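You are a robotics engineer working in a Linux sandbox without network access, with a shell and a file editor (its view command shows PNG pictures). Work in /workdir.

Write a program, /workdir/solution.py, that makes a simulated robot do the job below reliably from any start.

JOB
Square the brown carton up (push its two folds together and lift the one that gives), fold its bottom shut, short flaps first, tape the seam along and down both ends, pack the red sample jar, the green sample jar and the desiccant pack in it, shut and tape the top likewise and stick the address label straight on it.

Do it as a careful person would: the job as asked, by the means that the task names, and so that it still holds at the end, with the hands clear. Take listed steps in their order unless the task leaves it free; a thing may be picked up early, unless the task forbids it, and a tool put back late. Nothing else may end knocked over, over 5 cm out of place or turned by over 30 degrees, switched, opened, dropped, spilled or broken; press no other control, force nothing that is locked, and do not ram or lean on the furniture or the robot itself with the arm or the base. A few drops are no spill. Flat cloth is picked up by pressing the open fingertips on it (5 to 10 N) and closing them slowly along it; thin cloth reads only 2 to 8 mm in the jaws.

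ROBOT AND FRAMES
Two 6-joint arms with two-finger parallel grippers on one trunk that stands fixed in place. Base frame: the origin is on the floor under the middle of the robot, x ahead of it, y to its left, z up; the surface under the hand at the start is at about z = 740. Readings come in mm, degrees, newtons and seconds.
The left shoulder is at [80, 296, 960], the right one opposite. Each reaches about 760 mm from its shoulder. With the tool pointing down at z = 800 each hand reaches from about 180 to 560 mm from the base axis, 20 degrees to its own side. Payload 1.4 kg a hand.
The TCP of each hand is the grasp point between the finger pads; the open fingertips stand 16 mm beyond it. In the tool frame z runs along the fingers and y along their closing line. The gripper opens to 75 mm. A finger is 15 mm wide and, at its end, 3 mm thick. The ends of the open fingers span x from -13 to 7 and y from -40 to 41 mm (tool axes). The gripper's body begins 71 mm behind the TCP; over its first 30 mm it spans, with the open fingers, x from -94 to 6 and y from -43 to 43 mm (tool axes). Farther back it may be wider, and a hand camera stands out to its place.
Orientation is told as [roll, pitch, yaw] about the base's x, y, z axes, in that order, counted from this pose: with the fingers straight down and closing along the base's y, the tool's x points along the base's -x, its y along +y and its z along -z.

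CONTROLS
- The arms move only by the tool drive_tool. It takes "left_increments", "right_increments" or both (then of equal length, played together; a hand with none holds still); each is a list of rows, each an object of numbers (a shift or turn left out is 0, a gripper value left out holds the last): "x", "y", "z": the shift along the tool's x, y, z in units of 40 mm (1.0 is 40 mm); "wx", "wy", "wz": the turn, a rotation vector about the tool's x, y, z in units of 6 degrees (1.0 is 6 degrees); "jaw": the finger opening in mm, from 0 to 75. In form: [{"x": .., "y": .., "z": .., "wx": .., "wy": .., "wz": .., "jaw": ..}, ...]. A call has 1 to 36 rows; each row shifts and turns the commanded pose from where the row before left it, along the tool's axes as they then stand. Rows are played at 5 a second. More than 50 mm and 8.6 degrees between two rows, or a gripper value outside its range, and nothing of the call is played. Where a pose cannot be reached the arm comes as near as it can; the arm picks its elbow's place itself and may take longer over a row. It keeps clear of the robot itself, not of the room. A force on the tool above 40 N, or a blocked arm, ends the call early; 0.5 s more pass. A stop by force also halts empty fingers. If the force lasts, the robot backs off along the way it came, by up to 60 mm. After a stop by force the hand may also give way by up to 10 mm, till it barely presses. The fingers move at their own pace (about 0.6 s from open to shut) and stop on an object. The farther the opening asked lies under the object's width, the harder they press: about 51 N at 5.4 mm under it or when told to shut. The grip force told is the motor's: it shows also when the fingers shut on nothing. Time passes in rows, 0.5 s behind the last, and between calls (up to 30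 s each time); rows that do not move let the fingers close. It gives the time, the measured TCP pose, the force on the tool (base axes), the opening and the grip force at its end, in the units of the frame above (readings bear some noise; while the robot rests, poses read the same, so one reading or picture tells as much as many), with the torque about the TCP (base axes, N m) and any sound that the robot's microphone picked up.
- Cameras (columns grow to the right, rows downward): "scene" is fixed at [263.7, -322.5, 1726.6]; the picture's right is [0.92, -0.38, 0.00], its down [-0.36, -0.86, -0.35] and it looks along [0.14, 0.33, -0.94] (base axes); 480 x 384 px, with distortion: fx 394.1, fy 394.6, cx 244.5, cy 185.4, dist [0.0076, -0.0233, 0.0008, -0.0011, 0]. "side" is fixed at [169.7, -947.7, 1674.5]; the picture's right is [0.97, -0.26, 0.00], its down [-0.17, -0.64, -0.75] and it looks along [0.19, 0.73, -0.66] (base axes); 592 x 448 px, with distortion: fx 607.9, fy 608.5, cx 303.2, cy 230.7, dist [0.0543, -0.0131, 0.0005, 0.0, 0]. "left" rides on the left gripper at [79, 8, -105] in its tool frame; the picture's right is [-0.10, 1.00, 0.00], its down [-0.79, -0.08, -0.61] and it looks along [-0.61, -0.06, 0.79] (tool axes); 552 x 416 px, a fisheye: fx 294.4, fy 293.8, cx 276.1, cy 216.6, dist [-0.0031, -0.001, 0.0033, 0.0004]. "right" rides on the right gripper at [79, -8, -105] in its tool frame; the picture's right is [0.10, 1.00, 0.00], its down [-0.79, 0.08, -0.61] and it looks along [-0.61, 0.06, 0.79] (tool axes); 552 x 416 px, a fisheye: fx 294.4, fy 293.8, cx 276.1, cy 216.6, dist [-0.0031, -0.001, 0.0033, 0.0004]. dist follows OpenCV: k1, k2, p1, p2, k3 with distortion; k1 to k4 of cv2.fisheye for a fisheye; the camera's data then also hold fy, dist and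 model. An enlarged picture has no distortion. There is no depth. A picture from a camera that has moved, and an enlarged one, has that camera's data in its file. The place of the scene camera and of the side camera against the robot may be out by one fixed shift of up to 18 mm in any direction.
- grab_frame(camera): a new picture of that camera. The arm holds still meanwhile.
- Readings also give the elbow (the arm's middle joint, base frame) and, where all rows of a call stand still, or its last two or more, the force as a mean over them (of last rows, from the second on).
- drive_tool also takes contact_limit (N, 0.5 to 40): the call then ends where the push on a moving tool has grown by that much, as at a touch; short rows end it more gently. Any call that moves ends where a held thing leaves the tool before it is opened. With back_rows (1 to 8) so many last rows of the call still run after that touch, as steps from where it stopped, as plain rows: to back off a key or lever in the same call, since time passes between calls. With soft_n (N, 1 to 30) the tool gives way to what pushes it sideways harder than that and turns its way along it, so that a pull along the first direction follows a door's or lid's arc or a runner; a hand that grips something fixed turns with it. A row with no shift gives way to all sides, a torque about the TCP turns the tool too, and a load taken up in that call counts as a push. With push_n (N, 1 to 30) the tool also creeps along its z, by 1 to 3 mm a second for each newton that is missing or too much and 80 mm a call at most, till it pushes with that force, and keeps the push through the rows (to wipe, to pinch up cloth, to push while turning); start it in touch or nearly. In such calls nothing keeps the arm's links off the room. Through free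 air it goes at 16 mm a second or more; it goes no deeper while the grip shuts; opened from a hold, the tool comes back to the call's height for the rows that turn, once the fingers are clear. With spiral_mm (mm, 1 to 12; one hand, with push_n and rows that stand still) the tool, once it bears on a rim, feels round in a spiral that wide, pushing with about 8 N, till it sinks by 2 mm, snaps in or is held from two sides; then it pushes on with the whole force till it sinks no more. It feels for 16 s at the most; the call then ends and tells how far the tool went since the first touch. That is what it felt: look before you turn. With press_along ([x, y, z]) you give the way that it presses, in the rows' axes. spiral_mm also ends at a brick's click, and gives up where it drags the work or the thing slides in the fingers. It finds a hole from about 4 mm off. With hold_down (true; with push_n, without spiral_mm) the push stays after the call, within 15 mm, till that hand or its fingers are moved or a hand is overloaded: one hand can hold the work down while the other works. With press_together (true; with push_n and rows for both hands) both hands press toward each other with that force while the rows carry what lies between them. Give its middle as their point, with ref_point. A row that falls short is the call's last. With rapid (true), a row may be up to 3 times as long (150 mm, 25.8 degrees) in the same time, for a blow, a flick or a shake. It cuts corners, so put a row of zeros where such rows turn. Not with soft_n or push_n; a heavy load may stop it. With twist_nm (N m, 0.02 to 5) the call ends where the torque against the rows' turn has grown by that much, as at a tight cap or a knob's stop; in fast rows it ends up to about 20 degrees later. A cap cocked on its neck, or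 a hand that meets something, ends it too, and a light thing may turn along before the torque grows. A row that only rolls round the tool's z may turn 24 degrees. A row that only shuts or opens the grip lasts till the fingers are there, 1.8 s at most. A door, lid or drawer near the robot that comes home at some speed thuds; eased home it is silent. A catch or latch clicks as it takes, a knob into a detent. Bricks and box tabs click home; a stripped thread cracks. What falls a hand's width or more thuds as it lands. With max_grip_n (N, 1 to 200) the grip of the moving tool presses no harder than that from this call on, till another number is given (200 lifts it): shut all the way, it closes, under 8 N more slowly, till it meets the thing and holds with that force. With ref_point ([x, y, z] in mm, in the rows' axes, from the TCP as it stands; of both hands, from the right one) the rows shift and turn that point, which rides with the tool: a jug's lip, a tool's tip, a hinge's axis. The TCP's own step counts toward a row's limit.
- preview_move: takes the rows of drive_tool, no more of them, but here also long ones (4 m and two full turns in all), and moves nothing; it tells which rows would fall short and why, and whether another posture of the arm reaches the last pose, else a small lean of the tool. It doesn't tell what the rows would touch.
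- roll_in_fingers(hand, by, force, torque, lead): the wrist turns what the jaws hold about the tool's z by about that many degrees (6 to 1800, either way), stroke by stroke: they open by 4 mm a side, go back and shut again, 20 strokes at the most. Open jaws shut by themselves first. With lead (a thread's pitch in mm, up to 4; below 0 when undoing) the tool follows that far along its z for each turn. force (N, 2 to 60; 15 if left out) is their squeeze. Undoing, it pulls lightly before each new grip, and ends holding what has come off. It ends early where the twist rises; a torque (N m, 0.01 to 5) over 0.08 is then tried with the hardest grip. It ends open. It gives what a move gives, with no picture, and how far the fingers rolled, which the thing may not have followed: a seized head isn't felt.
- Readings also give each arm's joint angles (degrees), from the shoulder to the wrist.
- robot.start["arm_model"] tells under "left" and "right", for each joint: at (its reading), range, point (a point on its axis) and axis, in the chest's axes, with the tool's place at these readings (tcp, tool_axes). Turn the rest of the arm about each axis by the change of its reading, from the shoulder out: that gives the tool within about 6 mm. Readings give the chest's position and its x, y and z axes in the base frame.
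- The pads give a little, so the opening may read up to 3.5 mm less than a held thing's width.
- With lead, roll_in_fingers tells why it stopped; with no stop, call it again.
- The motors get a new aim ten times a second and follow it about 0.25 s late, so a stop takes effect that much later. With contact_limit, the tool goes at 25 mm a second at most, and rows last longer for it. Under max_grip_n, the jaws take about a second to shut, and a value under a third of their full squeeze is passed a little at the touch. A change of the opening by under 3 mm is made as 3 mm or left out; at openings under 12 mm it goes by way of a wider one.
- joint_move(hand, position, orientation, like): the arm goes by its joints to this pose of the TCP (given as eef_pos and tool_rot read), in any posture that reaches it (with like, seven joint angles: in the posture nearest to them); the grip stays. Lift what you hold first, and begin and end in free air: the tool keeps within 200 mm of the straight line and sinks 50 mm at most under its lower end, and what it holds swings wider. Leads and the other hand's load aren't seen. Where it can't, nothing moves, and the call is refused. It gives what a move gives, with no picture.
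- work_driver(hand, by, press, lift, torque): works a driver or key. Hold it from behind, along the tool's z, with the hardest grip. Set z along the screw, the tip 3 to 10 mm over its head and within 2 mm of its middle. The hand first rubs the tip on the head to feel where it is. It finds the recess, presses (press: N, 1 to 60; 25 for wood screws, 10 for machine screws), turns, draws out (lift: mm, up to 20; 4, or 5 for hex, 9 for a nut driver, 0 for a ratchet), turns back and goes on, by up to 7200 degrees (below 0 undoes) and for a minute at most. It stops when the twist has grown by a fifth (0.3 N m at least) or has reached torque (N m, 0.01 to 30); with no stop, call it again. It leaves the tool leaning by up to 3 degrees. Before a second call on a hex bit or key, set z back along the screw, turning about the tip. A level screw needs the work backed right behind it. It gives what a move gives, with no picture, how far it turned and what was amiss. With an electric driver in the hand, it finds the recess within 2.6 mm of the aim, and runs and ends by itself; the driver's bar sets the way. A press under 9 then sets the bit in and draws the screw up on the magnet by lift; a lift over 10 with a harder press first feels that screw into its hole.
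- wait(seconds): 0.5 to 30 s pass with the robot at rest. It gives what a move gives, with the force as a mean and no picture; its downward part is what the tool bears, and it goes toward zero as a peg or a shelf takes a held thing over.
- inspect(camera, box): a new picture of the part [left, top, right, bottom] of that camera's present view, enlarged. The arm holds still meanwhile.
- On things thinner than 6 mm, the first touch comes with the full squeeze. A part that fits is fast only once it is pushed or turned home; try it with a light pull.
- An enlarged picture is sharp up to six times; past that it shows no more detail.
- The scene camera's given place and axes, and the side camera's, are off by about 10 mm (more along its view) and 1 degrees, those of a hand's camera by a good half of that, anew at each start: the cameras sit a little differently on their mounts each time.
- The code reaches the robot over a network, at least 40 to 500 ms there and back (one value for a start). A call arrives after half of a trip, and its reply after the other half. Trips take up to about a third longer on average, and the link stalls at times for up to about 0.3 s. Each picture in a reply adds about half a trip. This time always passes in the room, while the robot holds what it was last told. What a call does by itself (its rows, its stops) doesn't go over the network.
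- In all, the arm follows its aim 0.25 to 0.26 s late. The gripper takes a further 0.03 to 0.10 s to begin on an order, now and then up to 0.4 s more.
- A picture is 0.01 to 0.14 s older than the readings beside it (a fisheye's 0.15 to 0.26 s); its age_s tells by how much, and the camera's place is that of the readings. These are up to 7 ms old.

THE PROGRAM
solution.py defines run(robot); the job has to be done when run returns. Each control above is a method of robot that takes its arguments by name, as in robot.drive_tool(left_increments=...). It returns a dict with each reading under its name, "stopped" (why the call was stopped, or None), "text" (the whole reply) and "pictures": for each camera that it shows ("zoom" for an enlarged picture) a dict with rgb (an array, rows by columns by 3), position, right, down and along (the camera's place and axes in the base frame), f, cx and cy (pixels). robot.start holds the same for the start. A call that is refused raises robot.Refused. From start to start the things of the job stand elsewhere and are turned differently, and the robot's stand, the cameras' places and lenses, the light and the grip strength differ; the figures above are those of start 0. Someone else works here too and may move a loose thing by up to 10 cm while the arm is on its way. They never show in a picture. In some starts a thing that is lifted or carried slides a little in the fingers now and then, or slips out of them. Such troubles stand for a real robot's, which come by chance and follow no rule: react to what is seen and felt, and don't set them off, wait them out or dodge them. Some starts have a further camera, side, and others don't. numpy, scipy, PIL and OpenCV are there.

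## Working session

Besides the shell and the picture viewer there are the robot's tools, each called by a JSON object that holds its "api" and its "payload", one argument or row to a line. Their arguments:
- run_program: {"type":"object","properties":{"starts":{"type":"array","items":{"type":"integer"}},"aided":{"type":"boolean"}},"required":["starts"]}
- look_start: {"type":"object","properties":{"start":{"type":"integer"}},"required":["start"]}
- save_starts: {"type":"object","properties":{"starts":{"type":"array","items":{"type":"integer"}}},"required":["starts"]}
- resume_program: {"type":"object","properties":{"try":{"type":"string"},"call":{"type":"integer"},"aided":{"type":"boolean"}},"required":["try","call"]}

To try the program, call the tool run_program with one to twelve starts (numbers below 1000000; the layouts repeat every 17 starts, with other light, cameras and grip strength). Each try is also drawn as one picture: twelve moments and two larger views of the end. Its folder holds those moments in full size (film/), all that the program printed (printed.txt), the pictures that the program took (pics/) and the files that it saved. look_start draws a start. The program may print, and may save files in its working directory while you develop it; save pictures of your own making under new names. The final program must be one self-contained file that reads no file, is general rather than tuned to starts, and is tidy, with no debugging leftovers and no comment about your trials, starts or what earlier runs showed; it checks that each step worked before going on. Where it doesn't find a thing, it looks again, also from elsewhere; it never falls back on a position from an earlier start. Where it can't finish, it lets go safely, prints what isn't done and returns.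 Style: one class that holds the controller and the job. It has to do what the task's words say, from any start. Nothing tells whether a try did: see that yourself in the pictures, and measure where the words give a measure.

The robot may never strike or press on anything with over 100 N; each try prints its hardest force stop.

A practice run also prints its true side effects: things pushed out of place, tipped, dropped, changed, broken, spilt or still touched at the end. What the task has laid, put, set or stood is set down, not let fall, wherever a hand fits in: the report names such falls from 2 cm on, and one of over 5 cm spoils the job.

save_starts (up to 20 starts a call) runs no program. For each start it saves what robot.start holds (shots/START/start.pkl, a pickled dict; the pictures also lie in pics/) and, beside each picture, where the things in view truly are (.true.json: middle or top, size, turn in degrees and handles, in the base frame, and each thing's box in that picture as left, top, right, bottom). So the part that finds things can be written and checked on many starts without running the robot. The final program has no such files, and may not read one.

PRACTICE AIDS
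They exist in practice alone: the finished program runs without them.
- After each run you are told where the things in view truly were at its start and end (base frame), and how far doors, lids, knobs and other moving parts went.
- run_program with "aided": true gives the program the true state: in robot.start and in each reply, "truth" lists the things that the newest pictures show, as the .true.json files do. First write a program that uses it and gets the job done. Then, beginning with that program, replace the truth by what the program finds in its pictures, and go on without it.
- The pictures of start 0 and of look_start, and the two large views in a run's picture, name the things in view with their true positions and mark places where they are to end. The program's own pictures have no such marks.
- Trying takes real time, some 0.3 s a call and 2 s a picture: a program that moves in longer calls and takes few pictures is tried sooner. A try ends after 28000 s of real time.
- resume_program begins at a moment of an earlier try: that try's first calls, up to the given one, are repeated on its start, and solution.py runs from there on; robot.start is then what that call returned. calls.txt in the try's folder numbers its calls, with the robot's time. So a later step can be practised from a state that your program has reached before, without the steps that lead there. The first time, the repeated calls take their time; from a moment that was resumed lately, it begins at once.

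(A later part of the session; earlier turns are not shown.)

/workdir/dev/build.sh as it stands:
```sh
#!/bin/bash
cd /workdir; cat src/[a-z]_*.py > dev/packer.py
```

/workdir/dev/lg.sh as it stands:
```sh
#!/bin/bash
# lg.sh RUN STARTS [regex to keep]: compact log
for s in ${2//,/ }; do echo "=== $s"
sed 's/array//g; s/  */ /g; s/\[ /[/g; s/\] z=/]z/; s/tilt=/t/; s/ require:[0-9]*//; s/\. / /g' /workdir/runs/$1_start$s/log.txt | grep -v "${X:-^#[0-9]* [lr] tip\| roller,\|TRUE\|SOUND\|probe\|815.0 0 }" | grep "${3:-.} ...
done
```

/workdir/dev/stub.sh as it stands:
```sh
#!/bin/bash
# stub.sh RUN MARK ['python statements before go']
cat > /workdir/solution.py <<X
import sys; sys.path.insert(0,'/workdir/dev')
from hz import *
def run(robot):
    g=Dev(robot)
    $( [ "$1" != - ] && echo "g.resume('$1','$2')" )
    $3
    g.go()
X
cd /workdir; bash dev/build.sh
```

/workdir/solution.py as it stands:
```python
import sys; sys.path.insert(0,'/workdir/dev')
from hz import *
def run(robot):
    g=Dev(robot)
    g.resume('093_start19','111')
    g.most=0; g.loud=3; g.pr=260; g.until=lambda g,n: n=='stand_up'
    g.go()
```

```bash
cd /workdir && bash dev/stub.sh - - "g.most=6" && J=1 python3 dev/dry.py 12,2 | grep -v OFFSET | tail -30
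```

```text
 carry red r45 [ 513. -189.]
 carry green r10 [ 468. -154.]
 carry pack r30 [ 455. -168.]
 gun [ 500.  -593.5   35. ] [ 421.3 -533.5   34.4]
The carton is packed, taped and labelled.
== end call 315 t=1013 cpu=29
-- start 2
 gun [ 530.3 -612.8   42. ] [ 486.  -632.8   25. ]
  tight touch 1656 {'r:gun': -22}
#7 TROUBLE no posture fits open_flat:1214 make_room:1104 ready_gun:1464 shift_gun:61 shift_gun:1436 choose:545 require:51
 gun [ 530.3 -612.8   42. ] [ 486.  -632.8   25. ]
  tight touch 1656 {'r:gun': -22}
#17 TROUBLE no posture fits open_flat:1214 make_room:1104 ready_gun:1464 shift_gun:61 shift_gun:1436 choose:545 require:51
 gun [ 530.3 -612.8   42. ] [ 486.  -632.8   25. ]
  tight touch 1656 {'r:gun': -22}
#27 TROUBLE no posture fits open_flat:1214 make_room:1104 ready_gun:1464 shift_gun:61 shift_gun:1436 choose:545 require:51
 gun [ 530.3 -612.8   42. ] [ 486.  -632.8   25. ]
  tight touch 1656 {'r:gun': -22}
#37 TROUBLE no posture fits open_flat:1214 make_room:1104 ready_gun:1464 shift_gun:61 shift_gun:1436 choose:545 require:51
 gun [ 530.3 -612.8   42. ] [ 486.  -632.8   25. ]
  tight touch 1656 {'r:gun': -22}
#47 TROUBLE no posture fits open_flat:1214 make_room:1104 ready_gun:1464 shift_gun:61 shift_gun:1436 choose:545 require:51
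 gun [ 530.3 -612.8   42. ] [ 486.  -632.8   25. ]
  tight touch 1656 {'r:gun': -22}
#57 TROUBLE no posture fits open_flat:1214 make_room:1104 ready_gun:1464 shift_gun:61 shift_gun:1436 choose:545 require:51
 gun [ 530.3 -612.8   42. ] [ 486.  -632.8   25. ]
  tight touch 1656 {'r:gun': -22}
#67 TROUBLE no posture fits open_flat:1214 make_room:1104 ready_gun:1464 shift_gun:61 shift_gun:1436 choose:545 require:51
halted
== end call 67 t=169 cpu=12
```

{"api": "run_program", "payload": {
  "starts": [34,35,36,41,42,43,40,45,47],
  "aided": true
}}

```text
start 34: the program ran to its end; ended at 244 s after 152 calls; force stops 0; side effects: none; picture: runs/096_start34/film.png
truly, at the start (base frame, mm): brown carton middle [412.0, -70.0, 742.0], turned -90.0 degrees; red sample jar middle [300.0, 237.0, 760.0], turned 121.0 degrees; brown carton inside top [367.0, -70.0, 823.0], turned -90.0 degrees; green sample jar middle [424.0, 189.0, 760.0], turned -6.0 degrees; desiccant pack middle [430.0, 304.0, 752.0], turned -174.0 degrees; address label middle [527.0, 190.0, 815.0], turned -90.0 degrees; brown carton left bottom flap middle [325.0, -35.0, 748.0], turned to 0.0 degrees (shut 90.0, open 0.0); brown carton front bottom flap middle [321.0, -70.0, 742.0], turned to 0.0 degrees (shut 90.0, open 0.0); brown carton back bottom flap middle [321.0, -230.0, 751.0], turned to 0.0 degrees (shut 90.0, open 0.0); brown carton left wall middle [412.0, -35.0, 748.0], turned to 2.0 degrees (shut 90.0, open 0.0); brown carton right bottom flap middle [324.0, -265.0, 745.0], turned to -0.0 degrees (shut 90.0, open 0.0); brown carton back wall middle [412.0, -230.0, 751.0], turned to 178.0 degrees (shut 90.0, open 0.0); brown carton right wall middle [412.0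, -265.0, 745.0], turned to 2.0 degrees (shut 90.0, open 0.0); brown carton left top flap middle [499.0, -35.0, 748.0], turned to 0.0 degrees (shut 90.0, open 0.0); brown carton front top flap middle [503.0, -70.0, 742.0], turned to 0.0 degrees (shut 90.0, open 0.0); label feeder middle [553.0, 190.0, 777.0], turned -90.0 degrees
truly, at the end (base frame, mm): brown carton middle [471.0, -101.0, 745.0], turned -93.0 degrees; red sample jar middle [300.0, 237.0, 760.0], turned 121.0 degrees; brown carton inside top [429.0, -99.0, 829.0], turned -93.0 degrees; green sample jar middle [424.0, 189.0, 760.0], turned -6.0 degrees; desiccant pack middle [430.0, 304.0, 752.0], turned -174.0 degrees; address label middle [527.0, 190.0, 815.0], turned -90.0 degrees; brown carton back bottom flap middle [383.0, -145.0, 905.0], turned to 0.0 degrees (shut 90.0, open 0.0); label feeder middle [553.0, 190.0, 777.0], turned -90.0 degrees; brown carton back wall middle [474.0, -149.0, 902.0], turned to 107.3 degrees (shut 90.0, open 0.0); brown carton right bottom flap middle [380.0, -238.0, 826.0], turned to -0.0 degrees (shut 90.0, open 0.0); brown carton left bottom flap middle [393.0, -21.0, 822.0], turned to 25.2 degrees (shut 90.0, open 0.0); brown carton left wall middle [478.0, -8.0, 824.0], turned to 72.7 degrees (shut 90.0, open 0.0); brown carton right wall middle [467.0, -242.0, 823.0], turned to 72.7 degrees (shut 90.0, open 0.0); brown carton back top flap middle [565.0, -153.0, 899.0], turned to 0.0 degrees (shut 90.0, open 0.0); brown carton left top flap middle [565.0, -12.0, 821.0], turned to 0.0 degrees (shut 90.0, open 0.0)
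truly, parts that move: brown carton left bottom flap turns from 90 (shut) to 0 (open) degrees: 0 at the start, 0 to 50.3 on the way, 25.2 at the end; brown carton front bottom flap turns from 90 (shut) to 0 (open) degrees: 0 at the start, -5.8 to 0.1 on the way, -5.8 at the end; brown carton back bottom flap turns from 90 (shut) to 0 (open) degrees: 0 at the start, 0 to 0 on the way, 0 at the end; brown carton left wall turns from 90 (shut) to 0 (open) degrees: 2 at the start, 2 to 94.4 on the way, 72.7 at the end; brown carton right bottom flap turns from 90 (shut) to 0 (open) degrees: -0 at the start, -0 to -0 on the way, -0 at the end; brown carton back wall turns from 90 (shut) to 0 (open) degrees: 178 at the start, 85.6 to 178 on the way, 107.3 at the end; brown carton right wall turns from 90 (shut) to 0 (open) degrees: 2 at the start, 2 to 94.4 on the way, 72.7 at the end; brown carton left top flap turns from 90 (shut) to 0 (open) degrees: 0 at the start, 0 to 0 on the way, 0 at the end

start 35: the program ran to its end; ended at 900 s after 384 calls; force stops 0; side effects: none; picture: runs/096_start35/film.png
truly, at the start (base frame, mm): brown carton middle [518.0, -119.0, 742.0], turned -89.0 degrees; red sample jar middle [323.0, -84.0, 760.0], turned 158.0 degrees; brown carton inside top [473.0, -120.0, 823.0], turned -89.0 degrees; green sample jar middle [394.0, 214.0, 760.0], turned -178.0 degrees; desiccant pack middle [395.0, 102.0, 752.0], turned -1.0 degrees; address label middle [571.0, 132.0, 815.0], turned -79.0 degrees; brown carton front bottom flap middle [426.0, -120.0, 742.0], turned to 0.0 degrees (shut 90.0, open 0.0); brown carton left bottom flap middle [430.0, -85.0, 748.0], turned to 0.0 degrees (shut 90.0, open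 0.0); brown carton back bottom flap middle [428.0, -280.0, 751.0], turned to 0.0 degrees (shut 90.0, open 0.0); brown carton left wall middle [517.0, -84.0, 748.0], turned to 2.0 degrees (shut 90.0, open 0.0); brown carton back wall middle [519.0, -279.0, 751.0], turned to 178.0 degrees (shut 90.0, open 0.0); label feeder middle [597.0, 137.0, 777.0], turned -79.0 degrees; brown carton front top flap middle [609.0, -118.0, 742.0], turned to 0.0 degrees (shut 90.0, open 0.0); brown carton left top flap middle [605.0, -83.0, 748.0], turned to 0.0 degrees (shut 90.0, open 0.0); brown carton back top flap middle [611.0, -278.0, 751.0], turned to 0.0 degrees (shut 90.0, open 0.0)
truly, at the end (base frame, mm): brown carton middle [580.0, -147.0, 827.0], turned -102.0 degrees; red sample jar middle [318.0, 174.0, 760.0], turned 152.0 degrees; brown carton inside top [623.0, -156.0, 746.0], turned -102.0 degrees; green sample jar middle [394.0, 214.0, 760.0], turned -178.0 degrees; desiccant pack middle [496.0, 269.0, 752.0], turned 57.0 degrees; address label middle [571.0, 132.0, 815.0], turned -79.0 degrees; label feeder middle [597.0, 137.0, 777.0], turned -79.0 degrees
truly, parts that move: brown carton front bottom flap turns from 90 (shut) to 0 (open) degrees: 0 at the start, -38.2 to 0.1 on the way, -20.2 at the end; brown carton left bottom flap turns from 90 (shut) to 0 (open) degrees: 0 at the start, 0 to 65.7 on the way, 25.2 at the end; brown carton back bottom flap turns from 90 (shut) to 0 (open) degrees: 0 at the start, -3.4 to 0.1 on the way, -0.7 at the end; brown carton left wall turns from 90 (shut) to 0 (open) degrees: 2 at the start, 2 to 102.6 on the way, 36.9 at the end; brown carton back wall turns from 90 (shut) to 0 (open) degrees: 178 at the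 start, 77.4 to 178 on the way, 143.1 at the end; brown carton front top flap turns from 90 (shut) to 0 (open) degrees: 0 at the start, -20.1 to 1.3 on the way, -5.6 at the end; brown carton left top flap turns from 90 (shut) to 0 (open) degrees: 0 at the start, -0.3 to 1.8 on the way, 0.9 at the end; brown carton back top flap turns from 90 (shut) to 0 (open) degrees: 0 at the start, 0 to 9.7 on the way, 6.7 at the end

start 36: the program ran to its end; ended at 202 s after 123 calls; force stops 0; side effects: none; picture: runs/096_start36/film.png
truly, at the start (base frame, mm): brown carton middle [500.0, -211.0, 742.0], turned -73.0 degrees; red sample jar middle [569.0, 140.0, 760.0], turned 179.0 degrees; brown carton inside top [458.0, -224.0, 823.0], turned -73.0 degrees; green sample jar middle [451.0, 72.0, 760.0], turned 68.0 degrees; desiccant pack middle [564.0, 8.0, 752.0], turned 129.0 degrees; address label middle [703.0, 62.0, 815.0], turned -123.0 degrees; brown carton left bottom flap middle [407.0, -203.0, 748.0], turned to 0.0 degrees (shut 90.0, open 0.0); brown carton front bottom flap middle [413.0, -238.0, 742.0], turned to 0.0 degrees (shut 90.0, open 0.0); brown carton left wall middle [490.0, -178.0, 748.0], turned to 2.0 degrees (shut 90.0, open 0.0); brown carton back bottom flap middle [459.0, -391.0, 751.0], turned to 0.0 degrees (shut 90.0, open 0.0); brown carton back wall middle [547.0, -365.0, 751.0], turned to 178.0 degrees (shut 90.0, open 0.0); brown carton left top flap middle [574.0, -153.0, 748.0], turned to 0.0 degrees (shut 90.0, open 0.0); brown carton front top flap middle [588.0, -185.0, 742.0], turned to 0.0 degrees (shut 90.0, open 0.0); brown carton back top flap middle [634.0, -338.0, 751.0], turned to 0.0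 degrees (shut 90.0, open 0.0); blue tape gun middle [585.0, -560.0, 769.0], turned 25.0 degrees
truly, at the end (base frame, mm): brown carton middle [500.0, -211.0, 742.0], turned -73.0 degrees; red sample jar middle [569.0, 140.0, 760.0], turned 179.0 degrees; brown carton inside top [458.0, -224.0, 823.0], turned -73.0 degrees; green sample jar middle [451.0, 72.0, 760.0], turned 68.0 degrees; desiccant pack middle [611.0, -9.0, 752.0], turned 141.0 degrees; address label middle [703.0, 62.0, 815.0], turned -123.0 degrees; label feeder middle [725.0, 48.0, 777.0], turned -123.0 degrees; brown carton left top flap middle [574.0, -153.0, 748.0], turned to 0.0 degrees (shut 90.0, open 0.0); brown carton left wall middle [490.0, -178.0, 748.0], turned to 2.0 degrees (shut 90.0, open 0.0); brown carton left bottom flap middle [407.0, -203.0, 748.0], turned to 0.0 degrees (shut 90.0, open 0.0); brown carton front top flap middle [588.0, -185.0, 742.0], turned to 0.0 degrees (shut 90.0, open 0.0); brown carton front bottom flap middle [413.0, -238.0, 742.0], turned to 0.0 degrees (shut 90.0, open 0.0)
truly, parts that move: brown carton left bottom flap turns from 90 (shut) to 0 (open) degrees: 0 at the start, 0 to 0 on the way, 0 at the end; brown carton front bottom flap turns from 90 (shut) to 0 (open) degrees: 0 at the start, 0 to 0 on the way, 0 at the end; brown carton left wall turns from 90 (shut) to 0 (open) degrees: 2 at the start, 2 to 2 on the way, 2 at the end; brown carton back bottom flap turns from 90 (shut) to 0 (open) degrees: 0 at the start, 0 to 0 on the way, 0 at the end; brown carton back wall turns from 90 (shut) to 0 (open) degrees: 178 at the start, 178 to 178 on the way, 178 at the end; brown carton left top flap turns from 90 (shut) to 0 (open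) degrees: 0 at the start, 0 to 0 on the way, 0 at the end; brown carton front top flap turns from 90 (shut) to 0 (open) degrees: 0 at the start, 0 to 0 on the way, 0 at the end; brown carton back top flap turns from 90 (shut) to 0 (open) degrees: 0 at the start, 0 to 0 on the way, 0 at the end

start 41: the program ran to its end; ended at 1309 s after 577 calls; force stops 0; side effects: none; picture: runs/096_start41/film.png
truly, at the start (base frame, mm): brown carton middle [423.0, -175.0, 742.0], turned -90.0 degrees; red sample jar middle [315.0, -5.0, 760.0], turned -73.0 degrees; brown carton inside top [378.0, -175.0, 823.0], turned -90.0 degrees; green sample jar middle [386.0, 106.0, 760.0], turned -114.0 degrees; desiccant pack middle [485.0, 42.0, 752.0], turned 97.0 degrees; address label middle [577.0, 40.0, 815.0], turned -90.0 degrees; brown carton left bottom flap middle [335.0, -140.0, 748.0], turned to 0.0 degrees (shut 90.0, open 0.0); brown carton front bottom flap middle [331.0, -175.0, 742.0], turned to 0.0 degrees (shut 90.0, open 0.0); brown carton left wall middle [423.0, -140.0, 748.0], turned to 2.0 degrees (shut 90.0, open 0.0); brown carton back bottom flap middle [331.0, -335.0, 751.0], turned to 0.0 degrees (shut 90.0, open 0.0); label feeder middle [603.0, 40.0, 777.0], turned -90.0 degrees; brown carton right bottom flap middle [335.0, -370.0, 745.0], turned to -0.0 degrees (shut 90.0, open 0.0); brown carton back wall middle [422.0, -335.0, 751.0], turned to 178.0 degrees (shut 90.0, open 0.0); brown carton left top flap middle [510.0, -140.0, 748.0], turned to 0.0 degrees (shut 90.0, open 0.0); brown carton right wall middle [422.0, -370.0, 745.0], turned to 2.0 degrees (shut 90.0, open 0.0); brown carton front top flap middle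 [514.0, -175.0, 742.0], turned to 0.0 degrees (shut 90.0, open 0.0)
truly, at the end (base frame, mm): brown carton middle [398.0, -284.0, 792.0], turned 141.0 degrees; red sample jar middle [503.0, -254.0, 767.0], turned 148.0 degrees; brown carton inside top [449.0, -220.0, 748.0], turned 141.0 degrees; green sample jar middle [458.0, -223.0, 763.0], turned -158.0 degrees; desiccant pack middle [401.0, -178.0, 759.0], turned -44.0 degrees; address label middle [425.0, -243.0, 845.0], turned -129.0 degrees; brown carton right top flap middle [390.0, -172.0, 839.0], turned to 89.9 degrees (shut 90.0, open 0.0); brown carton front top flap middle [423.0, -252.0, 843.0], turned to 90.2 degrees (shut 90.0, open 0.0); label feeder middle [603.0, 40.0, 777.0], turned -90.0 degrees; brown carton back top flap middle [475.0, -188.0, 843.0], turned to 90.0 degrees (shut 90.0, open 0.0); brown carton right wall middle [358.0, -146.0, 792.0], turned to 89.7 degrees (shut 90.0, open 0.0)
truly, parts that move: brown carton left bottom flap turns from 90 (shut) to 0 (open) degrees: 0 at the start, 0 to 139.7 on the way, 89.7 at the end; brown carton front bottom flap turns from 90 (shut) to 0 (open) degrees: 0 at the start, -3.9 to 90.3 on the way, 90 at the end; brown carton left wall turns from 90 (shut) to 0 (open) degrees: 2 at the start, 2 to 99.6 on the way, 89.7 at the end; brown carton back bottom flap turns from 90 (shut) to 0 (open) degrees: 0 at the start, -2.1 to 90.3 on the way, 90 at the end; brown carton right bottom flap turns from 90 (shut) to 0 (open) degrees: -0 at the start, -0 to 137.2 on the way, 89.7 at the end; brown carton back wall turns from 90 (shut) to 0 (open) degrees: 178 at the start, 80.4 to 178 on the way, 90.3 at the end; brown carton left top flap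 turns from 90 (shut) to 0 (open) degrees: 0 at the start, 0 to 128.9 on the way, 89.9 at the end; brown carton right wall turns from 90 (shut) to 0 (open) degrees: 2 at the start, 2 to 99.6 on the way, 89.7 at the end

start 42: the program ran to its end; ended at 331 s after 183 calls; force stops 0; side effects: none; picture: runs/096_start42/film.png
truly, at the start (base frame, mm): brown carton middle [375.0, -99.0, 742.0], turned -73.0 degrees; red sample jar middle [476.0, 290.0, 760.0], turned -89.0 degrees; brown carton inside top [332.0, -112.0, 823.0], turned -73.0 degrees; green sample jar middle [345.0, 167.0, 760.0], turned 54.0 degrees; desiccant pack middle [444.0, 124.0, 752.0], turned 101.0 degrees; address label middle [598.0, 135.0, 815.0], turned -62.0 degrees; brown carton left bottom flap middle [281.0, -92.0, 748.0], turned to 0.0 degrees (shut 90.0, open 0.0); brown carton front bottom flap middle [288.0, -126.0, 742.0], turned to 0.0 degrees (shut 90.0, open 0.0); brown carton left wall middle [365.0, -66.0, 748.0], turned to 2.0 degrees (shut 90.0, open 0.0); brown carton left top flap middle [448.0, -40.0, 748.0], turned to 0.0 degrees (shut 90.0, open 0.0); brown carton front top flap middle [462.0, -72.0, 742.0], turned to 0.0 degrees (shut 90.0, open 0.0); label feeder middle [621.0, 148.0, 777.0], turned -62.0 degrees; brown carton back bottom flap middle [335.0, -279.0, 751.0], turned to 0.0 degrees (shut 90.0, open 0.0); brown carton back wall middle [422.0, -252.0, 751.0], turned to 178.0 degrees (shut 90.0, open 0.0); brown carton back top flap middle [510.0, -225.0, 751.0], turned to 0.0 degrees (shut 90.0, open 0.0)
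truly, at the end (base frame, mm): brown carton middle [477.0, -81.0, 745.0], turned -105.0 degrees; red sample jar middle [476.0, 290.0, 760.0], turned -89.0 degrees; brown carton inside top [437.0, -70.0, 828.0], turned -105.0 degrees; green sample jar middle [345.0, 167.0, 760.0], turned 54.0 degrees; desiccant pack middle [456.0, 177.0, 752.0], turned 59.0 degrees; address label middle [598.0, 135.0, 815.0], turned -62.0 degrees; brown carton back bottom flap middle [381.0, -107.0, 903.0], turned to 0.0 degrees (shut 90.0, open 0.0); brown carton left bottom flap middle [419.0, 14.0, 821.0], turned to 22.7 degrees (shut 90.0, open 0.0); label feeder middle [621.0, 148.0, 777.0], turned -62.0 degrees; brown carton left wall middle [504.0, 6.0, 823.0], turned to 71.6 degrees (shut 90.0, open 0.0); brown carton back wall middle [469.0, -132.0, 900.0], turned to 108.4 degrees (shut 90.0, open 0.0); brown carton right bottom flap middle [358.0, -196.0, 825.0], turned to -0.0 degrees (shut 90.0, open 0.0); brown carton right wall middle [443.0, -219.0, 822.0], turned to 71.6 degrees (shut 90.0, open 0.0); brown carton back top flap middle [557.0, -156.0, 897.0], turned to 0.0 degrees (shut 90.0, open 0.0)
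truly, parts that move: brown carton left bottom flap turns from 90 (shut) to 0 (open) degrees: 0 at the start, 0 to 55.7 on the way, 22.7 at the end; brown carton front bottom flap turns from 90 (shut) to 0 (open) degrees: 0 at the start, -5.4 to 0.1 on the way, -5.4 at the end; brown carton left wall turns from 90 (shut) to 0 (open) degrees: 2 at the start, 2 to 97.5 on the way, 71.6 at the end; brown carton left top flap turns from 90 (shut) to 0 (open) degrees: 0 at the start, 0 to 0 on the way, -0 at the end; brown carton front top flap turns from 90 (shut) to 0 (open) degrees: 0 at the start, 0 to 1.4 on the way, 1.3 at the end; brown carton back bottom flap turns from 90 (shut) to 0 (open) degrees: 0 at the start, 0 to 0 on the way, 0 at the end; brown carton back wall turns from 90 (shut) to 0 (open) degrees: 178 at the start, 82.5 to 178 on the way, 108.4 at the end; brown carton back top flap turns from 90 (shut) to 0 (open) degrees: 0 at the start, 0 to 0 on the way, 0 at the end

start 43: the program ran to its end; ended at 639 s after 318 calls; force stops 0; side effects: parcel left bottom is still touched; parcel front bottom is still touched; picture: runs/096_start43/film.png
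truly, at the start (base frame, mm): red sample jar middle [371.0, 117.0, 760.0], turned 11.0 degrees; brown carton inside top [458.0, -195.0, 823.0], turned -95.0 degrees; green sample jar middle [448.0, 181.0, 760.0], turned 72.0 degrees; desiccant pack middle [428.0, -8.0, 752.0], turned 50.0 degrees; address label middle [582.0, 83.0, 815.0], turned -74.0 degrees; brown carton left bottom flap middle [419.0, -156.0, 748.0], turned to 0.0 degrees (shut 90.0, open 0.0); brown carton front bottom flap middle [412.0, -191.0, 742.0], turned to 0.0 degrees (shut 90.0, open 0.0); brown carton left wall middle [506.0, -164.0, 748.0], turned to 2.0 degrees (shut 90.0, open 0.0); label feeder middle [607.0, 90.0, 777.0], turned -74.0 degrees; brown carton back bottom flap middle [398.0, -350.0, 751.0], turned to 0.0 degrees (shut 90.0, open 0.0); brown carton right bottom flap middle [399.0, -386.0, 745.0], turned to -0.0 degrees (shut 90.0, open 0.0); brown carton back wall middle [489.0, -358.0, 751.0], turned to 178.0 degrees (shut 90.0, open 0.0); brown carton left top flap middle [593.0, -171.0, 748.0], turned to 0.0 degrees (shut 90.0, open 0.0); brown carton front top flap middle [594.0, -207.0, 742.0], turned to 0.0 degrees (shut 90.0, open 0.0); brown carton right wall middle [486.0, -393.0, 745.0], turned to 2.0 degrees (shut 90.0, open 0.0); brown carton back top flap middle [580.0, -366.0, 751.0], turned to 0.0 degrees (shut 90.0, open 0.0)
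truly, at the end (base frame, mm): brown carton middle [392.0, -217.0, 873.0], turned -44.0 degrees; red sample jar middle [353.0, 175.0, 760.0], turned 42.0 degrees; brown carton inside top [449.0, -156.0, 914.0], turned -44.0 degrees; green sample jar middle [448.0, 181.0, 760.0], turned 72.0 degrees; desiccant pack middle [559.0, 232.0, 752.0], turned 58.0 degrees; address label middle [582.0, 83.0, 815.0], turned -74.0 degrees; brown carton left bottom flap middle [376.0, -181.0, 956.0], turned to 20.5 degrees (shut 90.0, open 0.0); brown carton front bottom flap middle [383.0, -223.0, 962.0], turned to -19.9 degrees (shut 90.0, open 0.0); brown carton left wall middle [381.0, -172.0, 871.0], turned to 15.1 degrees (shut 90.0, open 0.0); brown carton left top flap middle [380.0, -177.0, 784.0], turned to 0.9 degrees (shut 90.0, open 0.0); brown carton front top flap middle [387.0, -225.0, 782.0], turned to -7.1 degrees (shut 90.0, open 0.0); brown carton back bottom flap middle [536.0, -286.0, 965.0], turned to -1.1 degrees (shut 90.0, open 0.0); brown carton back wall middle [534.0, -291.0, 874.0], turned to 164.8 degrees (shut 90.0, open 0.0); brown carton right bottom flap middle [547.0, -331.0, 963.0], turned to 1.0 degrees (shut 90.0, open 0.0); brown carton right wall middle [545.0, -335.0, 876.0], turned to 15.1 degrees (shut 90.0, open 0.0); brown carton back top flap middle [533.0, -296.0, 783.0], turned to 0.7 degrees (shut 90.0, open 0.0)
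truly, parts that move: brown carton left bottom flap turns from 90 (shut) to 0 (open) degrees: 0 at the start, 0 to 64 on the way, 20.5 at the end; brown carton front bottom flap turns from 90 (shut) to 0 (open) degrees: 0 at the start, -33.6 to 0.1 on the way, -19.9 at the end; brown carton left wall turns from 90 (shut) to 0 (open) degrees: 2 at the start, 2 to 92.6 on the way, 15.1 at the end; brown carton back bottom flap turns from 90 (shut) to 0 (open) degrees: 0 at the start, -3 to 13.4 on the way, -1.1 at the end; brown carton right bottom flap turns from 90 (shut) to 0 (open) degrees: -0 at the start, -6.7 to 4.3 on the way, 1 at the end; brown carton back wall turns from 90 (shut) to 0 (open) degrees: 178 at the start, 87.4 to 178 on the way, 164.8 at the end; brown carton left top flap turns from 90 (shut) to 0 (open) degrees: 0 at the start, 0 to 1 on the way, 0.9 at the end; brown carton front top flap turns from 90 (shut) to 0 (open) degrees: 0 at the start, -20.4 to 1.4 on the way, -7.1 at the end

start 40: the program ran to its end; ended at 1306 s after 559 calls; force stops 0; side effects: none; picture: runs/096_start40/film.png
truly, at the start (base frame, mm): brown carton middle [510.0, -117.0, 742.0], turned -66.0 degrees; red sample jar middle [423.0, 61.0, 760.0], turned 62.0 degrees; brown carton inside top [469.0, -135.0, 823.0], turned -66.0 degrees; green sample jar middle [309.0, 303.0, 760.0], turned -32.0 degrees; desiccant pack middle [393.0, 156.0, 752.0], turned 158.0 degrees; address label middle [574.0, 134.0, 815.0], turned -88.0 degrees; brown carton left bottom flap middle [416.0, -121.0, 748.0], turned to 0.0 degrees (shut 90.0, open 0.0); brown carton front bottom flap middle [426.0, -154.0, 742.0], turned to 0.0 degrees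 (shut 90.0, open 0.0); brown carton left wall middle [495.0, -85.0, 748.0], turned to 2.0 degrees (shut 90.0, open 0.0); brown carton back bottom flap middle [491.0, -300.0, 751.0], turned to 0.0 degrees (shut 90.0, open 0.0); brown carton left top flap middle [575.0, -50.0, 748.0], turned to 0.0 degrees (shut 90.0, open 0.0); brown carton front top flap middle [593.0, -80.0, 742.0], turned to 0.0 degrees (shut 90.0, open 0.0); brown carton right bottom flap middle [509.0, -331.0, 745.0], turned to -0.0 degrees (shut 90.0, open 0.0); label feeder middle [600.0, 135.0, 777.0], turned -88.0 degrees; brown carton back wall middle [575.0, -263.0, 751.0], turned to 178.0 degrees (shut 90.0, open 0.0); brown carton right wall middle [589.0, -296.0, 745.0], turned to 2.0 degrees (shut 90.0, open 0.0)
truly, at the end (base frame, mm): brown carton middle [401.0, -208.0, 792.0], turned 146.0 degrees; red sample jar middle [505.0, -174.0, 767.0], turned 13.0 degrees; brown carton inside top [447.0, -141.0, 748.0], turned 146.0 degrees; green sample jar middle [459.0, -140.0, 768.0], turned -119.0 degrees; desiccant pack middle [397.0, -106.0, 759.0], turned -38.0 degrees; address label middle [423.0, -171.0, 845.0], turned -124.0 degrees; label feeder middle [600.0, 135.0, 777.0], turned -88.0 degrees; brown carton front top flap middle [424.0, -175.0, 843.0], turned to 90.1 degrees (shut 90.0, open 0.0); brown carton right top flap middle [384.0, -98.0, 839.0], turned to 89.9 degrees (shut 90.0, open 0.0); brown carton back top flap middle [470.0, -107.0, 843.0], turned to 90.0 degrees (shut 90.0, open 0.0)
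truly, parts that move: brown carton left bottom flap turns from 90 (shut) to 0 (open) degrees: 0 at the start, 0 to 138.6 on the way, 89.7 at the end; brown carton front bottom flap turns from 90 (shut) to 0 (open) degrees: 0 at the start, -4.8 to 90.3 on the way, 90 at the end; brown carton left wall turns from 90 (shut) to 0 (open) degrees: 2 at the start, 2 to 98.8 on the way, 89.7 at the end; brown carton back bottom flap turns from 90 (shut) to 0 (open) degrees: 0 at the start, -2.2 to 90.3 on the way, 90 at the end; brown carton left top flap turns from 90 (shut) to 0 (open) degrees: 0 at the start, 0 to 128.9 on the way, 89.9 at the end; brown carton front top flap turns from 90 (shut) to 0 (open) degrees: 0 at the start, -1.6 to 90.3 on the way, 90.1 at the end; brown carton right bottom flap turns from 90 (shut) to 0 (open) degrees: -0 at the start, -0 to 133.3 on the way, 89.7 at the end; brown carton back wall turns from 90 (shut) to 0 (open) degrees: 178 at the start, 81.2 to 178 on the way, 90.3 at the end

start 45: the program ran to its end; ended at 852 s after 364 calls; force stops 0; side effects: none; picture: runs/096_start45/film.png
truly, at the start (base frame, mm): brown carton middle [512.0, -120.0, 742.0], turned -90.0 degrees; red sample jar middle [366.0, 53.0, 760.0], turned -166.0 degrees; brown carton inside top [467.0, -120.0, 823.0], turned -90.0 degrees; green sample jar middle [372.0, 137.0, 760.0], turned -15.0 degrees; desiccant pack middle [530.0, 259.0, 752.0], turned 138.0 degrees; address label middle [627.0, 140.0, 815.0], turned -90.0 degrees; brown carton left bottom flap middle [425.0, -85.0, 748.0], turned to 0.0 degrees (shut 90.0, open 0.0); brown carton front bottom flap middle [421.0, -120.0, 742.0], turned to 0.0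 degrees (shut 90.0, open 0.0); label feeder middle [653.0, 140.0, 777.0], turned -90.0 degrees; brown carton back bottom flap middle [421.0, -280.0, 751.0], turned to 0.0 degrees (shut 90.0, open 0.0); brown carton left wall middle [512.0, -85.0, 748.0], turned to 2.0 degrees (shut 90.0, open 0.0); brown carton right bottom flap middle [424.0, -315.0, 745.0], turned to -0.0 degrees (shut 90.0, open 0.0); brown carton back wall middle [512.0, -280.0, 751.0], turned to 178.0 degrees (shut 90.0, open 0.0); brown carton left top flap middle [599.0, -85.0, 748.0], turned to 0.0 degrees (shut 90.0, open 0.0); brown carton right wall middle [512.0, -315.0, 745.0], turned to 2.0 degrees (shut 90.0, open 0.0); brown carton front top flap middle [603.0, -120.0, 742.0], turned to 0.0 degrees (shut 90.0, open 0.0)
truly, at the end (base frame, mm): brown carton middle [425.0, -194.0, 792.0], turned 145.0 degrees; red sample jar middle [568.0, 126.0, 760.0], turned -110.0 degrees; brown carton inside top [472.0, -127.0, 748.0], turned 145.0 degrees; green sample jar middle [364.0, -444.0, 760.0], turned -15.0 degrees; desiccant pack middle [530.0, 259.0, 752.0], turned 138.0 degrees; address label middle [627.0, 140.0, 815.0], turned -90.0 degrees; brown carton back top flap middle [515.0, -58.0, 884.0], turned to 0.4 degrees (shut 90.0, open 0.0); label feeder middle [653.0, 140.0, 777.0], turned -90.0 degrees; brown carton back wall middle [515.0, -57.0, 792.0], turned to 92.1 degrees (shut 90.0, open 0.0); brown carton right top flap middle [375.0, -59.0, 880.0], turned to 0.9 degrees (shut 90.0, open 0.0); brown carton right wall middle [375.0, -58.0, 792.0], turned to 87.9 degrees (shut 90.0, open 0.0); brown carton back bottom flap middle [492.0, -91.0, 742.0], turned to 90.0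 degrees (shut 90.0, open 0.0); brown carton right bottom flap middle [409.0, -81.0, 746.0], turned to 89.8 degrees (shut 90.0, open 0.0); brown carton left top flap middle [566.0, -193.0, 880.0], turned to 0.0 degrees (shut 90.0, open 0.0); brown carton front top flap middle [426.0, -193.0, 884.0], turned to 1.4 degrees (shut 90.0, open 0.0); brown carton front bottom flap middle [449.0, -161.0, 742.0], turned to 90.1 degrees (shut 90.0, open 0.0)
truly, parts that move: brown carton left bottom flap turns from 90 (shut) to 0 (open) degrees: 0 at the start, 0 to 138.7 on the way, 89.8 at the end; brown carton front bottom flap turns from 90 (shut) to 0 (open) degrees: 0 at the start, -3.4 to 90.3 on the way, 90.1 at the end; brown carton back bottom flap turns from 90 (shut) to 0 (open) degrees: 0 at the start, -2.2 to 90.3 on the way, 90 at the end; brown carton left wall turns from 90 (shut) to 0 (open) degrees: 2 at the start, 2 to 99.8 on the way, 87.9 at the end; brown carton right bottom flap turns from 90 (shut) to 0 (open) degrees: -0 at the start, -0 to 138 on the way, 89.8 at the end; brown carton back wall turns from 90 (shut) to 0 (open) degrees: 178 at the start, 80.2 to 178 on the way, 92.1 at the end; brown carton left top flap turns from 90 (shut) to 0 (open) degrees: 0 at the start, 0 to 0 on the way, 0 at the end; brown carton right wall turns from 90 (shut) to 0 (open) degrees: 2 at the start, 2 to 99.8 on the way, 87.9 at the end

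start 47: the program ran to its end; ended at 681 s after 344 calls; force stops 0; side effects: parcel front bottom is still touched; picture: runs/096_start47/film.png
truly, at the start (base frame, mm): brown carton middle [512.0, -220.0, 742.0], turned -90.0 degrees; red sample jar middle [628.0, -69.0, 760.0], turned 99.0 degrees; brown carton inside top [467.0, -220.0, 823.0], turned -90.0 degrees; green sample jar middle [409.0, 80.0, 760.0], turned -90.0 degrees; desiccant pack middle [499.0, 64.0, 752.0], turned -16.0 degrees; address label middle [627.0, 40.0, 815.0], turned -90.0 degrees; brown carton left bottom flap middle [424.0, -185.0, 748.0], turned to 0.0 degrees (shut 90.0, open 0.0); brown carton front bottom flap middle [421.0, -220.0, 742.0], turned to 0.0 degrees (shut 90.0, open 0.0); brown carton left wall middle [512.0, -185.0, 748.0], turned to 2.0 degrees (shut 90.0, open 0.0); brown carton back bottom flap middle [421.0, -380.0, 751.0], turned to 0.0 degrees (shut 90.0, open 0.0); brown carton right bottom flap middle [424.0, -415.0, 745.0], turned to -0.0 degrees (shut 90.0, open 0.0); brown carton back wall middle [512.0, -380.0, 751.0], turned to 178.0 degrees (shut 90.0, open 0.0); brown carton left top flap middle [599.0, -185.0, 748.0], turned to 0.0 degrees (shut 90.0, open 0.0); brown carton front top flap middle [603.0, -220.0, 742.0], turned to 0.0 degrees (shut 90.0, open 0.0); brown carton right wall middle [512.0, -415.0, 745.0], turned to 2.0 degrees (shut 90.0, open 0.0); brown carton back top flap middle [603.0, -380.0, 751.0], turned to 0.0 degrees (shut 90.0, open 0.0)
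truly, at the end (base frame, mm): brown carton middle [195.0, -195.0, 810.0], turned -90.0 degrees; red sample jar middle [356.0, 160.0, 760.0], turned 26.0 degrees; brown carton inside top [239.0, -195.0, 892.0], turned -90.0 degrees; green sample jar middle [460.0, 162.0, 760.0], turned -89.0 degrees; desiccant pack middle [578.0, 177.0, 752.0], turned 60.0 degrees; address label middle [627.0, 40.0, 815.0], turned -90.0 degrees; brown carton back bottom flap middle [246.0, -305.0, 952.0], turned to 0.0 degrees (shut 90.0, open 0.0); brown carton left bottom flap middle [191.0, -147.0, 906.0], turned to 26.7 degrees (shut 90.0, open 0.0); brown carton right bottom flap middle [196.0, -367.0, 915.0], turned to -0.6 degrees (shut 90.0, open 0.0); brown carton back wall middle [296.0, -305.0, 875.0], turned to 133.5 degrees (shut 90.0, open 0.0); brown carton front bottom flap middle [136.0, -195.0, 878.0], turned to -18.3 degrees (shut 90.0, open 0.0); brown carton left wall middle [247.0, -134.0, 843.0], turned to 46.5 degrees (shut 90.0, open 0.0); brown carton right wall middle [244.0, -367.0, 842.0], turned to 46.5 degrees (shut 90.0, open 0.0); brown carton back top flap middle [342.0, -305.0, 796.0], turned to 6.1 degrees (shut 90.0, open 0.0); brown carton left top flap middle [294.0, -134.0, 770.0], turned to -0.3 degrees (shut 90.0, open 0.0)
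truly, parts that move: brown carton left bottom flap turns from 90 (shut) to 0 (open) degrees: 0 at the start, 0 to 53.9 on the way, 26.7 at the end; brown carton front bottom flap turns from 90 (shut) to 0 (open) degrees: 0 at the start, -36.5 to 0.1 on the way, -18.3 at the end; brown carton left wall turns from 90 (shut) to 0 (open) degrees: 2 at the start, 2 to 102.3 on the way, 46.5 at the end; brown carton back bottom flap turns from 90 (shut) to 0 (open) degrees: 0 at the start, -4.9 to 14.2 on the way, 0 at the end; brown carton right bottom flap turns from 90 (shut) to 0 (open) degrees: -0 at the start, -7.7 to 6.9 on the way, -0.6 at the end; brown carton back wall turns from 90 (shut) to 0 (open) degrees: 178 at the start, 77.7 to 178 on the way, 133.5 at the end; brown carton left top flap turns from 90 (shut) to 0 (open) degrees: 0 at the start, -0.5 to 0.2 on the way, -0.3 at the end; brown carton front top flap turns from 90 (shut) to 0 (open) degrees: 0 at the start, -19.5 to 1.4 on the way, -6.9 at the end
```

```bash
cd /workdir; W=240 bash dev/lg.sh 096 34,35,36,41,42,43,40,45,47 'TROUBLE\|STOP\|SHORT\|CRASH\|halted\|Not done\|packed,' | cut -c1-240 | head -70
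```

```text
=== 34

#108 TROUBLE the left hand cannot reach [452 -83 956.] open_flat:1215 drag:1150 approach:557 transit:505
#116 TROUBLE the left hand cannot reach [451 -83 956.] open_flat:1215 drag:1150 approach:557 transit:505
#123 TROUBLE the left hand cannot reach [452 -83 956.] open_flat:1215 drag:1150 approach:557 transit:505
#130 TROUBLE the left hand cannot reach [451 -83 956.] open_flat:1215 drag:1150 approach:557 transit:505
#137 TROUBLE the left hand cannot reach [451 -83 956.] open_flat:1215 drag:1150 approach:557 transit:505
#144 TROUBLE the left hand cannot reach [451 -83 956.] open_flat:1215 drag:1150 approach:557 transit:505
#151 TROUBLE the left hand cannot reach [452 -83 956.] open_flat:1215 drag:1150 approach:557 transit:505
halted
=== 35

#52 TROUBLE the red is not in the fingers open_flat:1214 make_room:1106 put_aside:1690 carry:1635
#280 TROUBLE the carton does not get to its station fold_short:1318 bring:1289
#332 TROUBLE the carton does not get to its station fold_short:1318 bring:1289
#361 TROUBLE the carton is not seen as expected fold_short:1318 bring:1288 locate:838 measure:829
#369 TROUBLE the carton is not seen as expected locate:838 measure:829
#376 TROUBLE the carton is not seen as expected locate:838 measure:829
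#383 TROUBLE the carton is not seen as expected locate:838 measure:829
halted
=== 36

#54 TROUBLE the pack is not in the fingers open_flat:1214 make_room:1106 put_aside:1690 carry:1635
#67 TROUBLE no posture fits open_flat:1214 make_room:1106 put_aside:1681 draw_out:1664 touch:1653 choose:545
#78 TROUBLE no posture fits open_flat:1214 make_room:1106 put_aside:1681 draw_out:1664 touch:1653 choose:545
#89 TROUBLE no posture fits open_flat:1214 make_room:1106 put_aside:1681 draw_out:1664 touch:1653 choose:545
#100 TROUBLE no posture fits open_flat:1214 make_room:1106 put_aside:1681 draw_out:1664 touch:1653 choose:545
#111 TROUBLE no posture fits open_flat:1214 make_room:1106 put_aside:1681 draw_out:1664 touch:1653 choose:545
#122 TROUBLE no posture fits open_flat:1214 make_room:1106 put_aside:1681 draw_out:1664 touch:1653 choose:545
halted
=== 41

#49 TROUBLE the red has been moved open_flat:1214 make_room:1106 put_aside:1690 carry:1630 confirm:1606
The carton is packed, taped and labelled.
=== 42

#138 TROUBLE the left hand cannot reach [469 -55 954.] open_flat:1215 drag:1150 approach:557 transit:505
#146 TROUBLE the left hand cannot reach [469 -54 954.] open_flat:1215 drag:1150 approach:557 transit:505
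#154 TROUBLE the left hand cannot reach [469 -54 954.] open_flat:1215 drag:1150 approach:557 transit:505
#161 TROUBLE the left hand cannot reach [470 -54 954.] open_flat:1215 drag:1150 approach:557 transit:505
#168 TROUBLE the left hand cannot reach [470 -54 954.] open_flat:1215 drag:1150 approach:557 transit:505
#175 TROUBLE the left hand cannot reach [469 -54 954.] open_flat:1215 drag:1150 approach:557 transit:505
#182 TROUBLE the left hand cannot reach [470 -54 954.] open_flat:1215 drag:1150 approach:557 transit:505
halted
=== 43

#49 TROUBLE the red has been moved open_flat:1214 make_room:1106 put_aside:1690 carry:1630 confirm:1606
#191 TROUBLE the flap is not in the fingers fold_short:1318 bring:1283 pinch_card:411
#206 TROUBLE the flap is not in the fingers fold_short:1318 bring:1283 pinch_card:411
#220 TROUBLE the flap is not in the fingers fold_short:1318 bring:1283 pinch_card:411
#234 TROUBLE the flap is not in the fingers fold_short:1318 bring:1283 pinch_card:411
#248 TROUBLE the flap is not in the fingers fold_short:1318 bring:1283 pinch_card:411
#317 TROUBLE the flap is not in the fingers fold_short:1318 bring:1283 pinch_card:411
halted
=== 40

#240 STOP stopped in row 6 (right hand): the held thing left the tool; the commanded pose is now the measured one
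#240 TROUBLE stopped in row 6 (right hand): the held thing left the tool; the commanded pose is now the measured one tape:1527 lay_gun:1418 transit:515 play:365 drive:349
#358 STOP stopped in row 8 (left hand): the held thing left the tool; the commanded pose is now the measured one
#358 TROUBLE stopped in row 8 (left hand): the held thing left the tool; the commanded pose is now the measured one pack:1704 put_aside:1690 carry:1637 set_down:1642 move:391 play:365 drive:349
The carton is packed, taped and labelled.
=== 45

#285 TROUBLE no posture fits pack:1704 put_aside:1681 draw_out:1664 touch:1653 choose:545
#307 TROUBLE no posture fits pack:1704 put_aside:1681 draw_out:1664 touch:1653 choose:545
#319 TROUBLE no posture fits pack:1704 put_aside:1681 draw_out:1664 touch:1653 choose:545
#330 TROUBLE no posture fits pack:1704 put_aside:1681 draw_out:1664 touch:1653 choose:545
#341 TROUBLE no posture fits pack:1704 put_aside:1681 draw_out:1664 touch:1653 choose:545
#352 TROUBLE no posture fits pack:1704 put_aside:1681 draw_out:1664 touch:1653 choose:545
#363 TROUBLE no posture fits pack:1704 put_aside:1681 draw_out:1664 touch:1653 choose:545
```

```bash
cd /workdir && sed -n 1,60p runs/096_start34/log.txt | cut -c1-200
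```

```text
#0 t=0 -> calibrate
gauge [-10.2  -5.4  -0.4]
#39 t=66 -> survey
#46 seen [ 403 -156    0    1    1    1   -3    0] | [ 401.8 -155.4  -90.4] z=746 tilt=0?
#46 t=76 -> open_flat
#71 seen [ 453 -220   -1    1    3    3   -3    0] | [ 451.9 -219.8  -90.4] z=746 tilt=0?
#71 t=128 -> open_flat
#87 seen [ 452 -206    0   33    6    2    0    8] | [ 451.5 -205.8  -90.4] z=786 tilt=0?
#87 t=166 -> lock_tube
#92 lock_tube:1187 l tip=[436.   -4.  750.6] e=[2.6 0.5 6.5] er=[-0.2 -0.4 -0.2] F=[0.3 1.  1. ] w=0.0
#92 lock_tube:1187 r tip=[ 431.2 -377.7  823.9] e=[ 0.3 -1.5  3. ] er=[ 0.2 -0.8 -0.2] F=[-4.2  0.9  0. ] w=75.0
#93 lock_tube:1188 l tip=[425.3 -19.  740.5] e=[-7.6  1.6 -3.3] er=[ 0.4  1.1 -0.8] F=[-3.6  4.4  4.2] w=0.0
#93 lock_tube:1188 r tip=[ 426.8 -336.4  819.8] e=[-3.7  7.3 -1.3] er=[ 2.3  1.4 -0. ] F=[ 4.  -3.   0.1] w=75.0
#94 lock_tube:1189 l tip=[422.8 -21.1 740.1] e=[-10.   -0.6  -3.5] er=[ 0.4  1.8 -0.9] F=[0.  3.1 3.8] w=0.0
#94 lock_tube:1189 r tip=[ 430.5 -225.3  898.4] e=[-1.   6.4  3.7] er=[2.5 0.7 0.1] F=[ 3.  -4.3  0.5] w=75.0
#95 lock_tube:1191 l tip=[422.8 -21.7 740.5] e=[-9.9 -1.1 -3.2] er=[ 0.3  1.7 -0.9] F=[-2.   2.8  3.7] w=0.0
#95 lock_tube:1191 r tip=[ 431.8 -237.7  882.2] e=[ 0.1 -1.3 -3.2] er=[-1.9 -0.3  0.8] F=[-0.4 -1.4  3.2] w=75.0
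#96 lock_tube:1191 l tip=[423.1 -21.4 740.4] e=[-9.7 -0.9 -3.3] er=[ 0.4  1.7 -0.9] F=[-2.1  3.1  3.6] w=0.0
#96 lock_tube:1191 r tip=[ 432.3 -235.   882. ] e=[ 0.6 -6.6 -3.8] er=[-1.6 -0.4  0.7] F=[ 1.  -4.2 21.4] w=75.0
#97 lock_tube:1191 l tip=[423.1 -21.4 740.4] e=[-9.7 -0.9 -3.3] er=[ 0.4  1.7 -0.9] F=[-1.5  2.5  2.9] w=0.0
#97 lock_tube:1191 r tip=[ 432.6 -234.6  882.4] e=[  0.7 -11.5  -3.4] er=[-1.7 -0.7  0.4] F=[ 0.5 -5.3 22.5] w=75.0
#98 lock_tube:1191 l tip=[423.1 -21.4 740.4] e=[-9.7 -0.9 -3.3] er=[ 0.4  1.7 -0.9] F=[-1.2  2.3  3.9] w=0.0
#98 lock_tube:1191 r tip=[ 432.6 -232.5  882.5] e=[  0.6 -14.3  -2.9] er=[-1.9 -0.7  0.4] F=[-1.  -7.7 22.1] w=75.0
#99 lock_tube:1201 l tip=[434.9  14.4 809.7] e=[ 1.4 -1.1 -4.3] er=[0.3 0.3 0.2] F=[ 3.5 -2.7 -2. ] w=0.0
#101 lock_tube:1203 l tip=[415.6 -38.3 774.3] e=[-4.3 52.9 -7. ] er=[10.9 -0.2  5.8] F=[-11.   12.7   4.1] w=0.0
#102 lock_tube:1205 l tip=[339.3  -2.9 779.9] e=[ 0.8 -1.1 -2. ] er=[ 0.2 -0.   0.2] F=[ 0.4 -1.6 -2. ] w=0.0
#103 lock_tube:1206 r tip=[ 427.  -276.   949.7] e=[-0.  -0.3 -2. ] er=[-0.6  1.1  0.1] F=[ 2.9 -0.5  1.2] w=75.0
#108 seen [ 462 -131   -3   74    0   55    4    4] | lbf=25 rw=73 [ 462.5 -130.8  -93.4] z=824 tilt=2
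#108 t=218 -> open_flat
#108 TROUBLE the left hand cannot reach [452. -83. 956.] open_flat:1215 drag:1150 approach:557 transit:505
#109 snap lbf=25 rw=73 [ 462.5 -130.8  -93.4] z=824 tilt=2
#109  l tip=[ 366.7  299.7 1012.6] e=[ 0.3 -2.8 -4.1] er=[-0.5  0.6 -0.4] F=[ 0.1 -0.4 -1.8] w=0.0
#109  r tip=[ 271.1 -234.9 1185.9] e=[-0.4  1.5  0.7] er=[-0.4  0.2  0.4] F=[-0.4 -0.5  1.8] w=75.0
#116 seen [ 461 -131   -3   74    1   55    4    3] | lbf=25 rw=73 [ 462.5 -130.8  -93.4] z=824 tilt=2
#116 t=223 -> open_flat
#116 TROUBLE the left hand cannot reach [451. -83. 956.] open_flat:1215 drag:1150 approach:557 transit:505
#117 snap lbf=25 rw=73 [ 462.5 -130.8  -93.4] z=824 tilt=2
#117  l tip=[ 367.3  299.6 1014. ] e=[ 0.6 -0.3  1.1] er=[ 0.  -0.1 -0. ] F=[-0.4 -1.  -0.5] w=0.0
#117  r tip=[ 271.4 -236.9 1185.8] e=[-0.2 -0.4  0.5] er=[-0.5  0.1 -0. ] F=[ 0.9 -0.4  3.2] w=75.0
#123 seen [ 461 -131   -3   74    1   55    4    3] | lbf=25 rw=73 [ 462.5 -130.8  -93.4] z=824 tilt=2
#123 t=227 -> open_flat
#123 TROUBLE the left hand cannot reach [452. -83. 956.] open_flat:1215 drag:1150 approach:557 transit:505
#124 snap lbf=25 rw=73 [ 462.5 -130.8  -93.4] z=824 tilt=2
#124  l tip=[ 366.9  299.5 1013.9] e=[-0.4 -0.2 -0.1] er=[-0.   0.1 -0. ] F=[-1.5 -0.8 -1.1] w=0.0
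#124  r tip=[ 272.  -237.3 1185.2] e=[ 0.6 -0.4 -0.6] er=[0.1 0.1 0. ] F=[0.2 0.5 0.3] w=75.0
#130 seen [ 461 -131   -3   74    0   55    5    4] | lbf=25 rw=73 [ 462.5 -130.8  -93.4] z=824 tilt=2
#130 t=231 -> open_flat
#130 TROUBLE the left hand cannot reach [451. -83. 956.] open_flat:1215 drag:1150 approach:557 transit:505
#131 snap lbf=25 rw=73 [ 462.5 -130.8  -93.4] z=824 tilt=2
#131  l tip=[ 366.9  299.5 1013.9] e=[0. 0. 0.] er=[0. 0. 0.] F=[-1.  -0.4 -0.2] w=0.0
#131  r tip=[ 272.  -237.3 1185.2] e=[0. 0. 0.] er=[0. 0. 0.] F=[ 0.4 -1.  -0.1] w=75.0
#137 seen [ 461 -131   -3   74    0   55    4    3] | lbf=25 rw=73 [ 462.5 -130.8  -93.4] z=824 tilt=2
#137 t=235 -> open_flat
#137 TROUBLE the left hand cannot reach [451. -83. 956.] open_flat:1215 drag:1150 approach:557 transit:505
#138 snap lbf=25 rw=73 [ 462.5 -130.8  -93.4] z=824 tilt=2
#138  l tip=[ 366.9  299.5 1013.9] e=[0. 0. 0.] er=[0. 0. 0.] F=[-0.3 -0.6 -1.1] w=0.0
#138  r tip=[ 271.9 -237.2 1185.7] e=[-0.1  0.   0.5] er=[-0.1 -0.1 -0. ] F=[ 0.1 -0.2 -0.1] w=75.0
#144 seen [ 461 -131   -3   74    1   55    4    4] | lbf=25 rw=73 [ 462.5 -130.8  -93.4] z=824 tilt=2
#144 t=239 -> open_flat
#144 TROUBLE the left hand cannot reach [451. -83. 956.] open_flat:1215 drag:1150 approach:557 transit:505
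```

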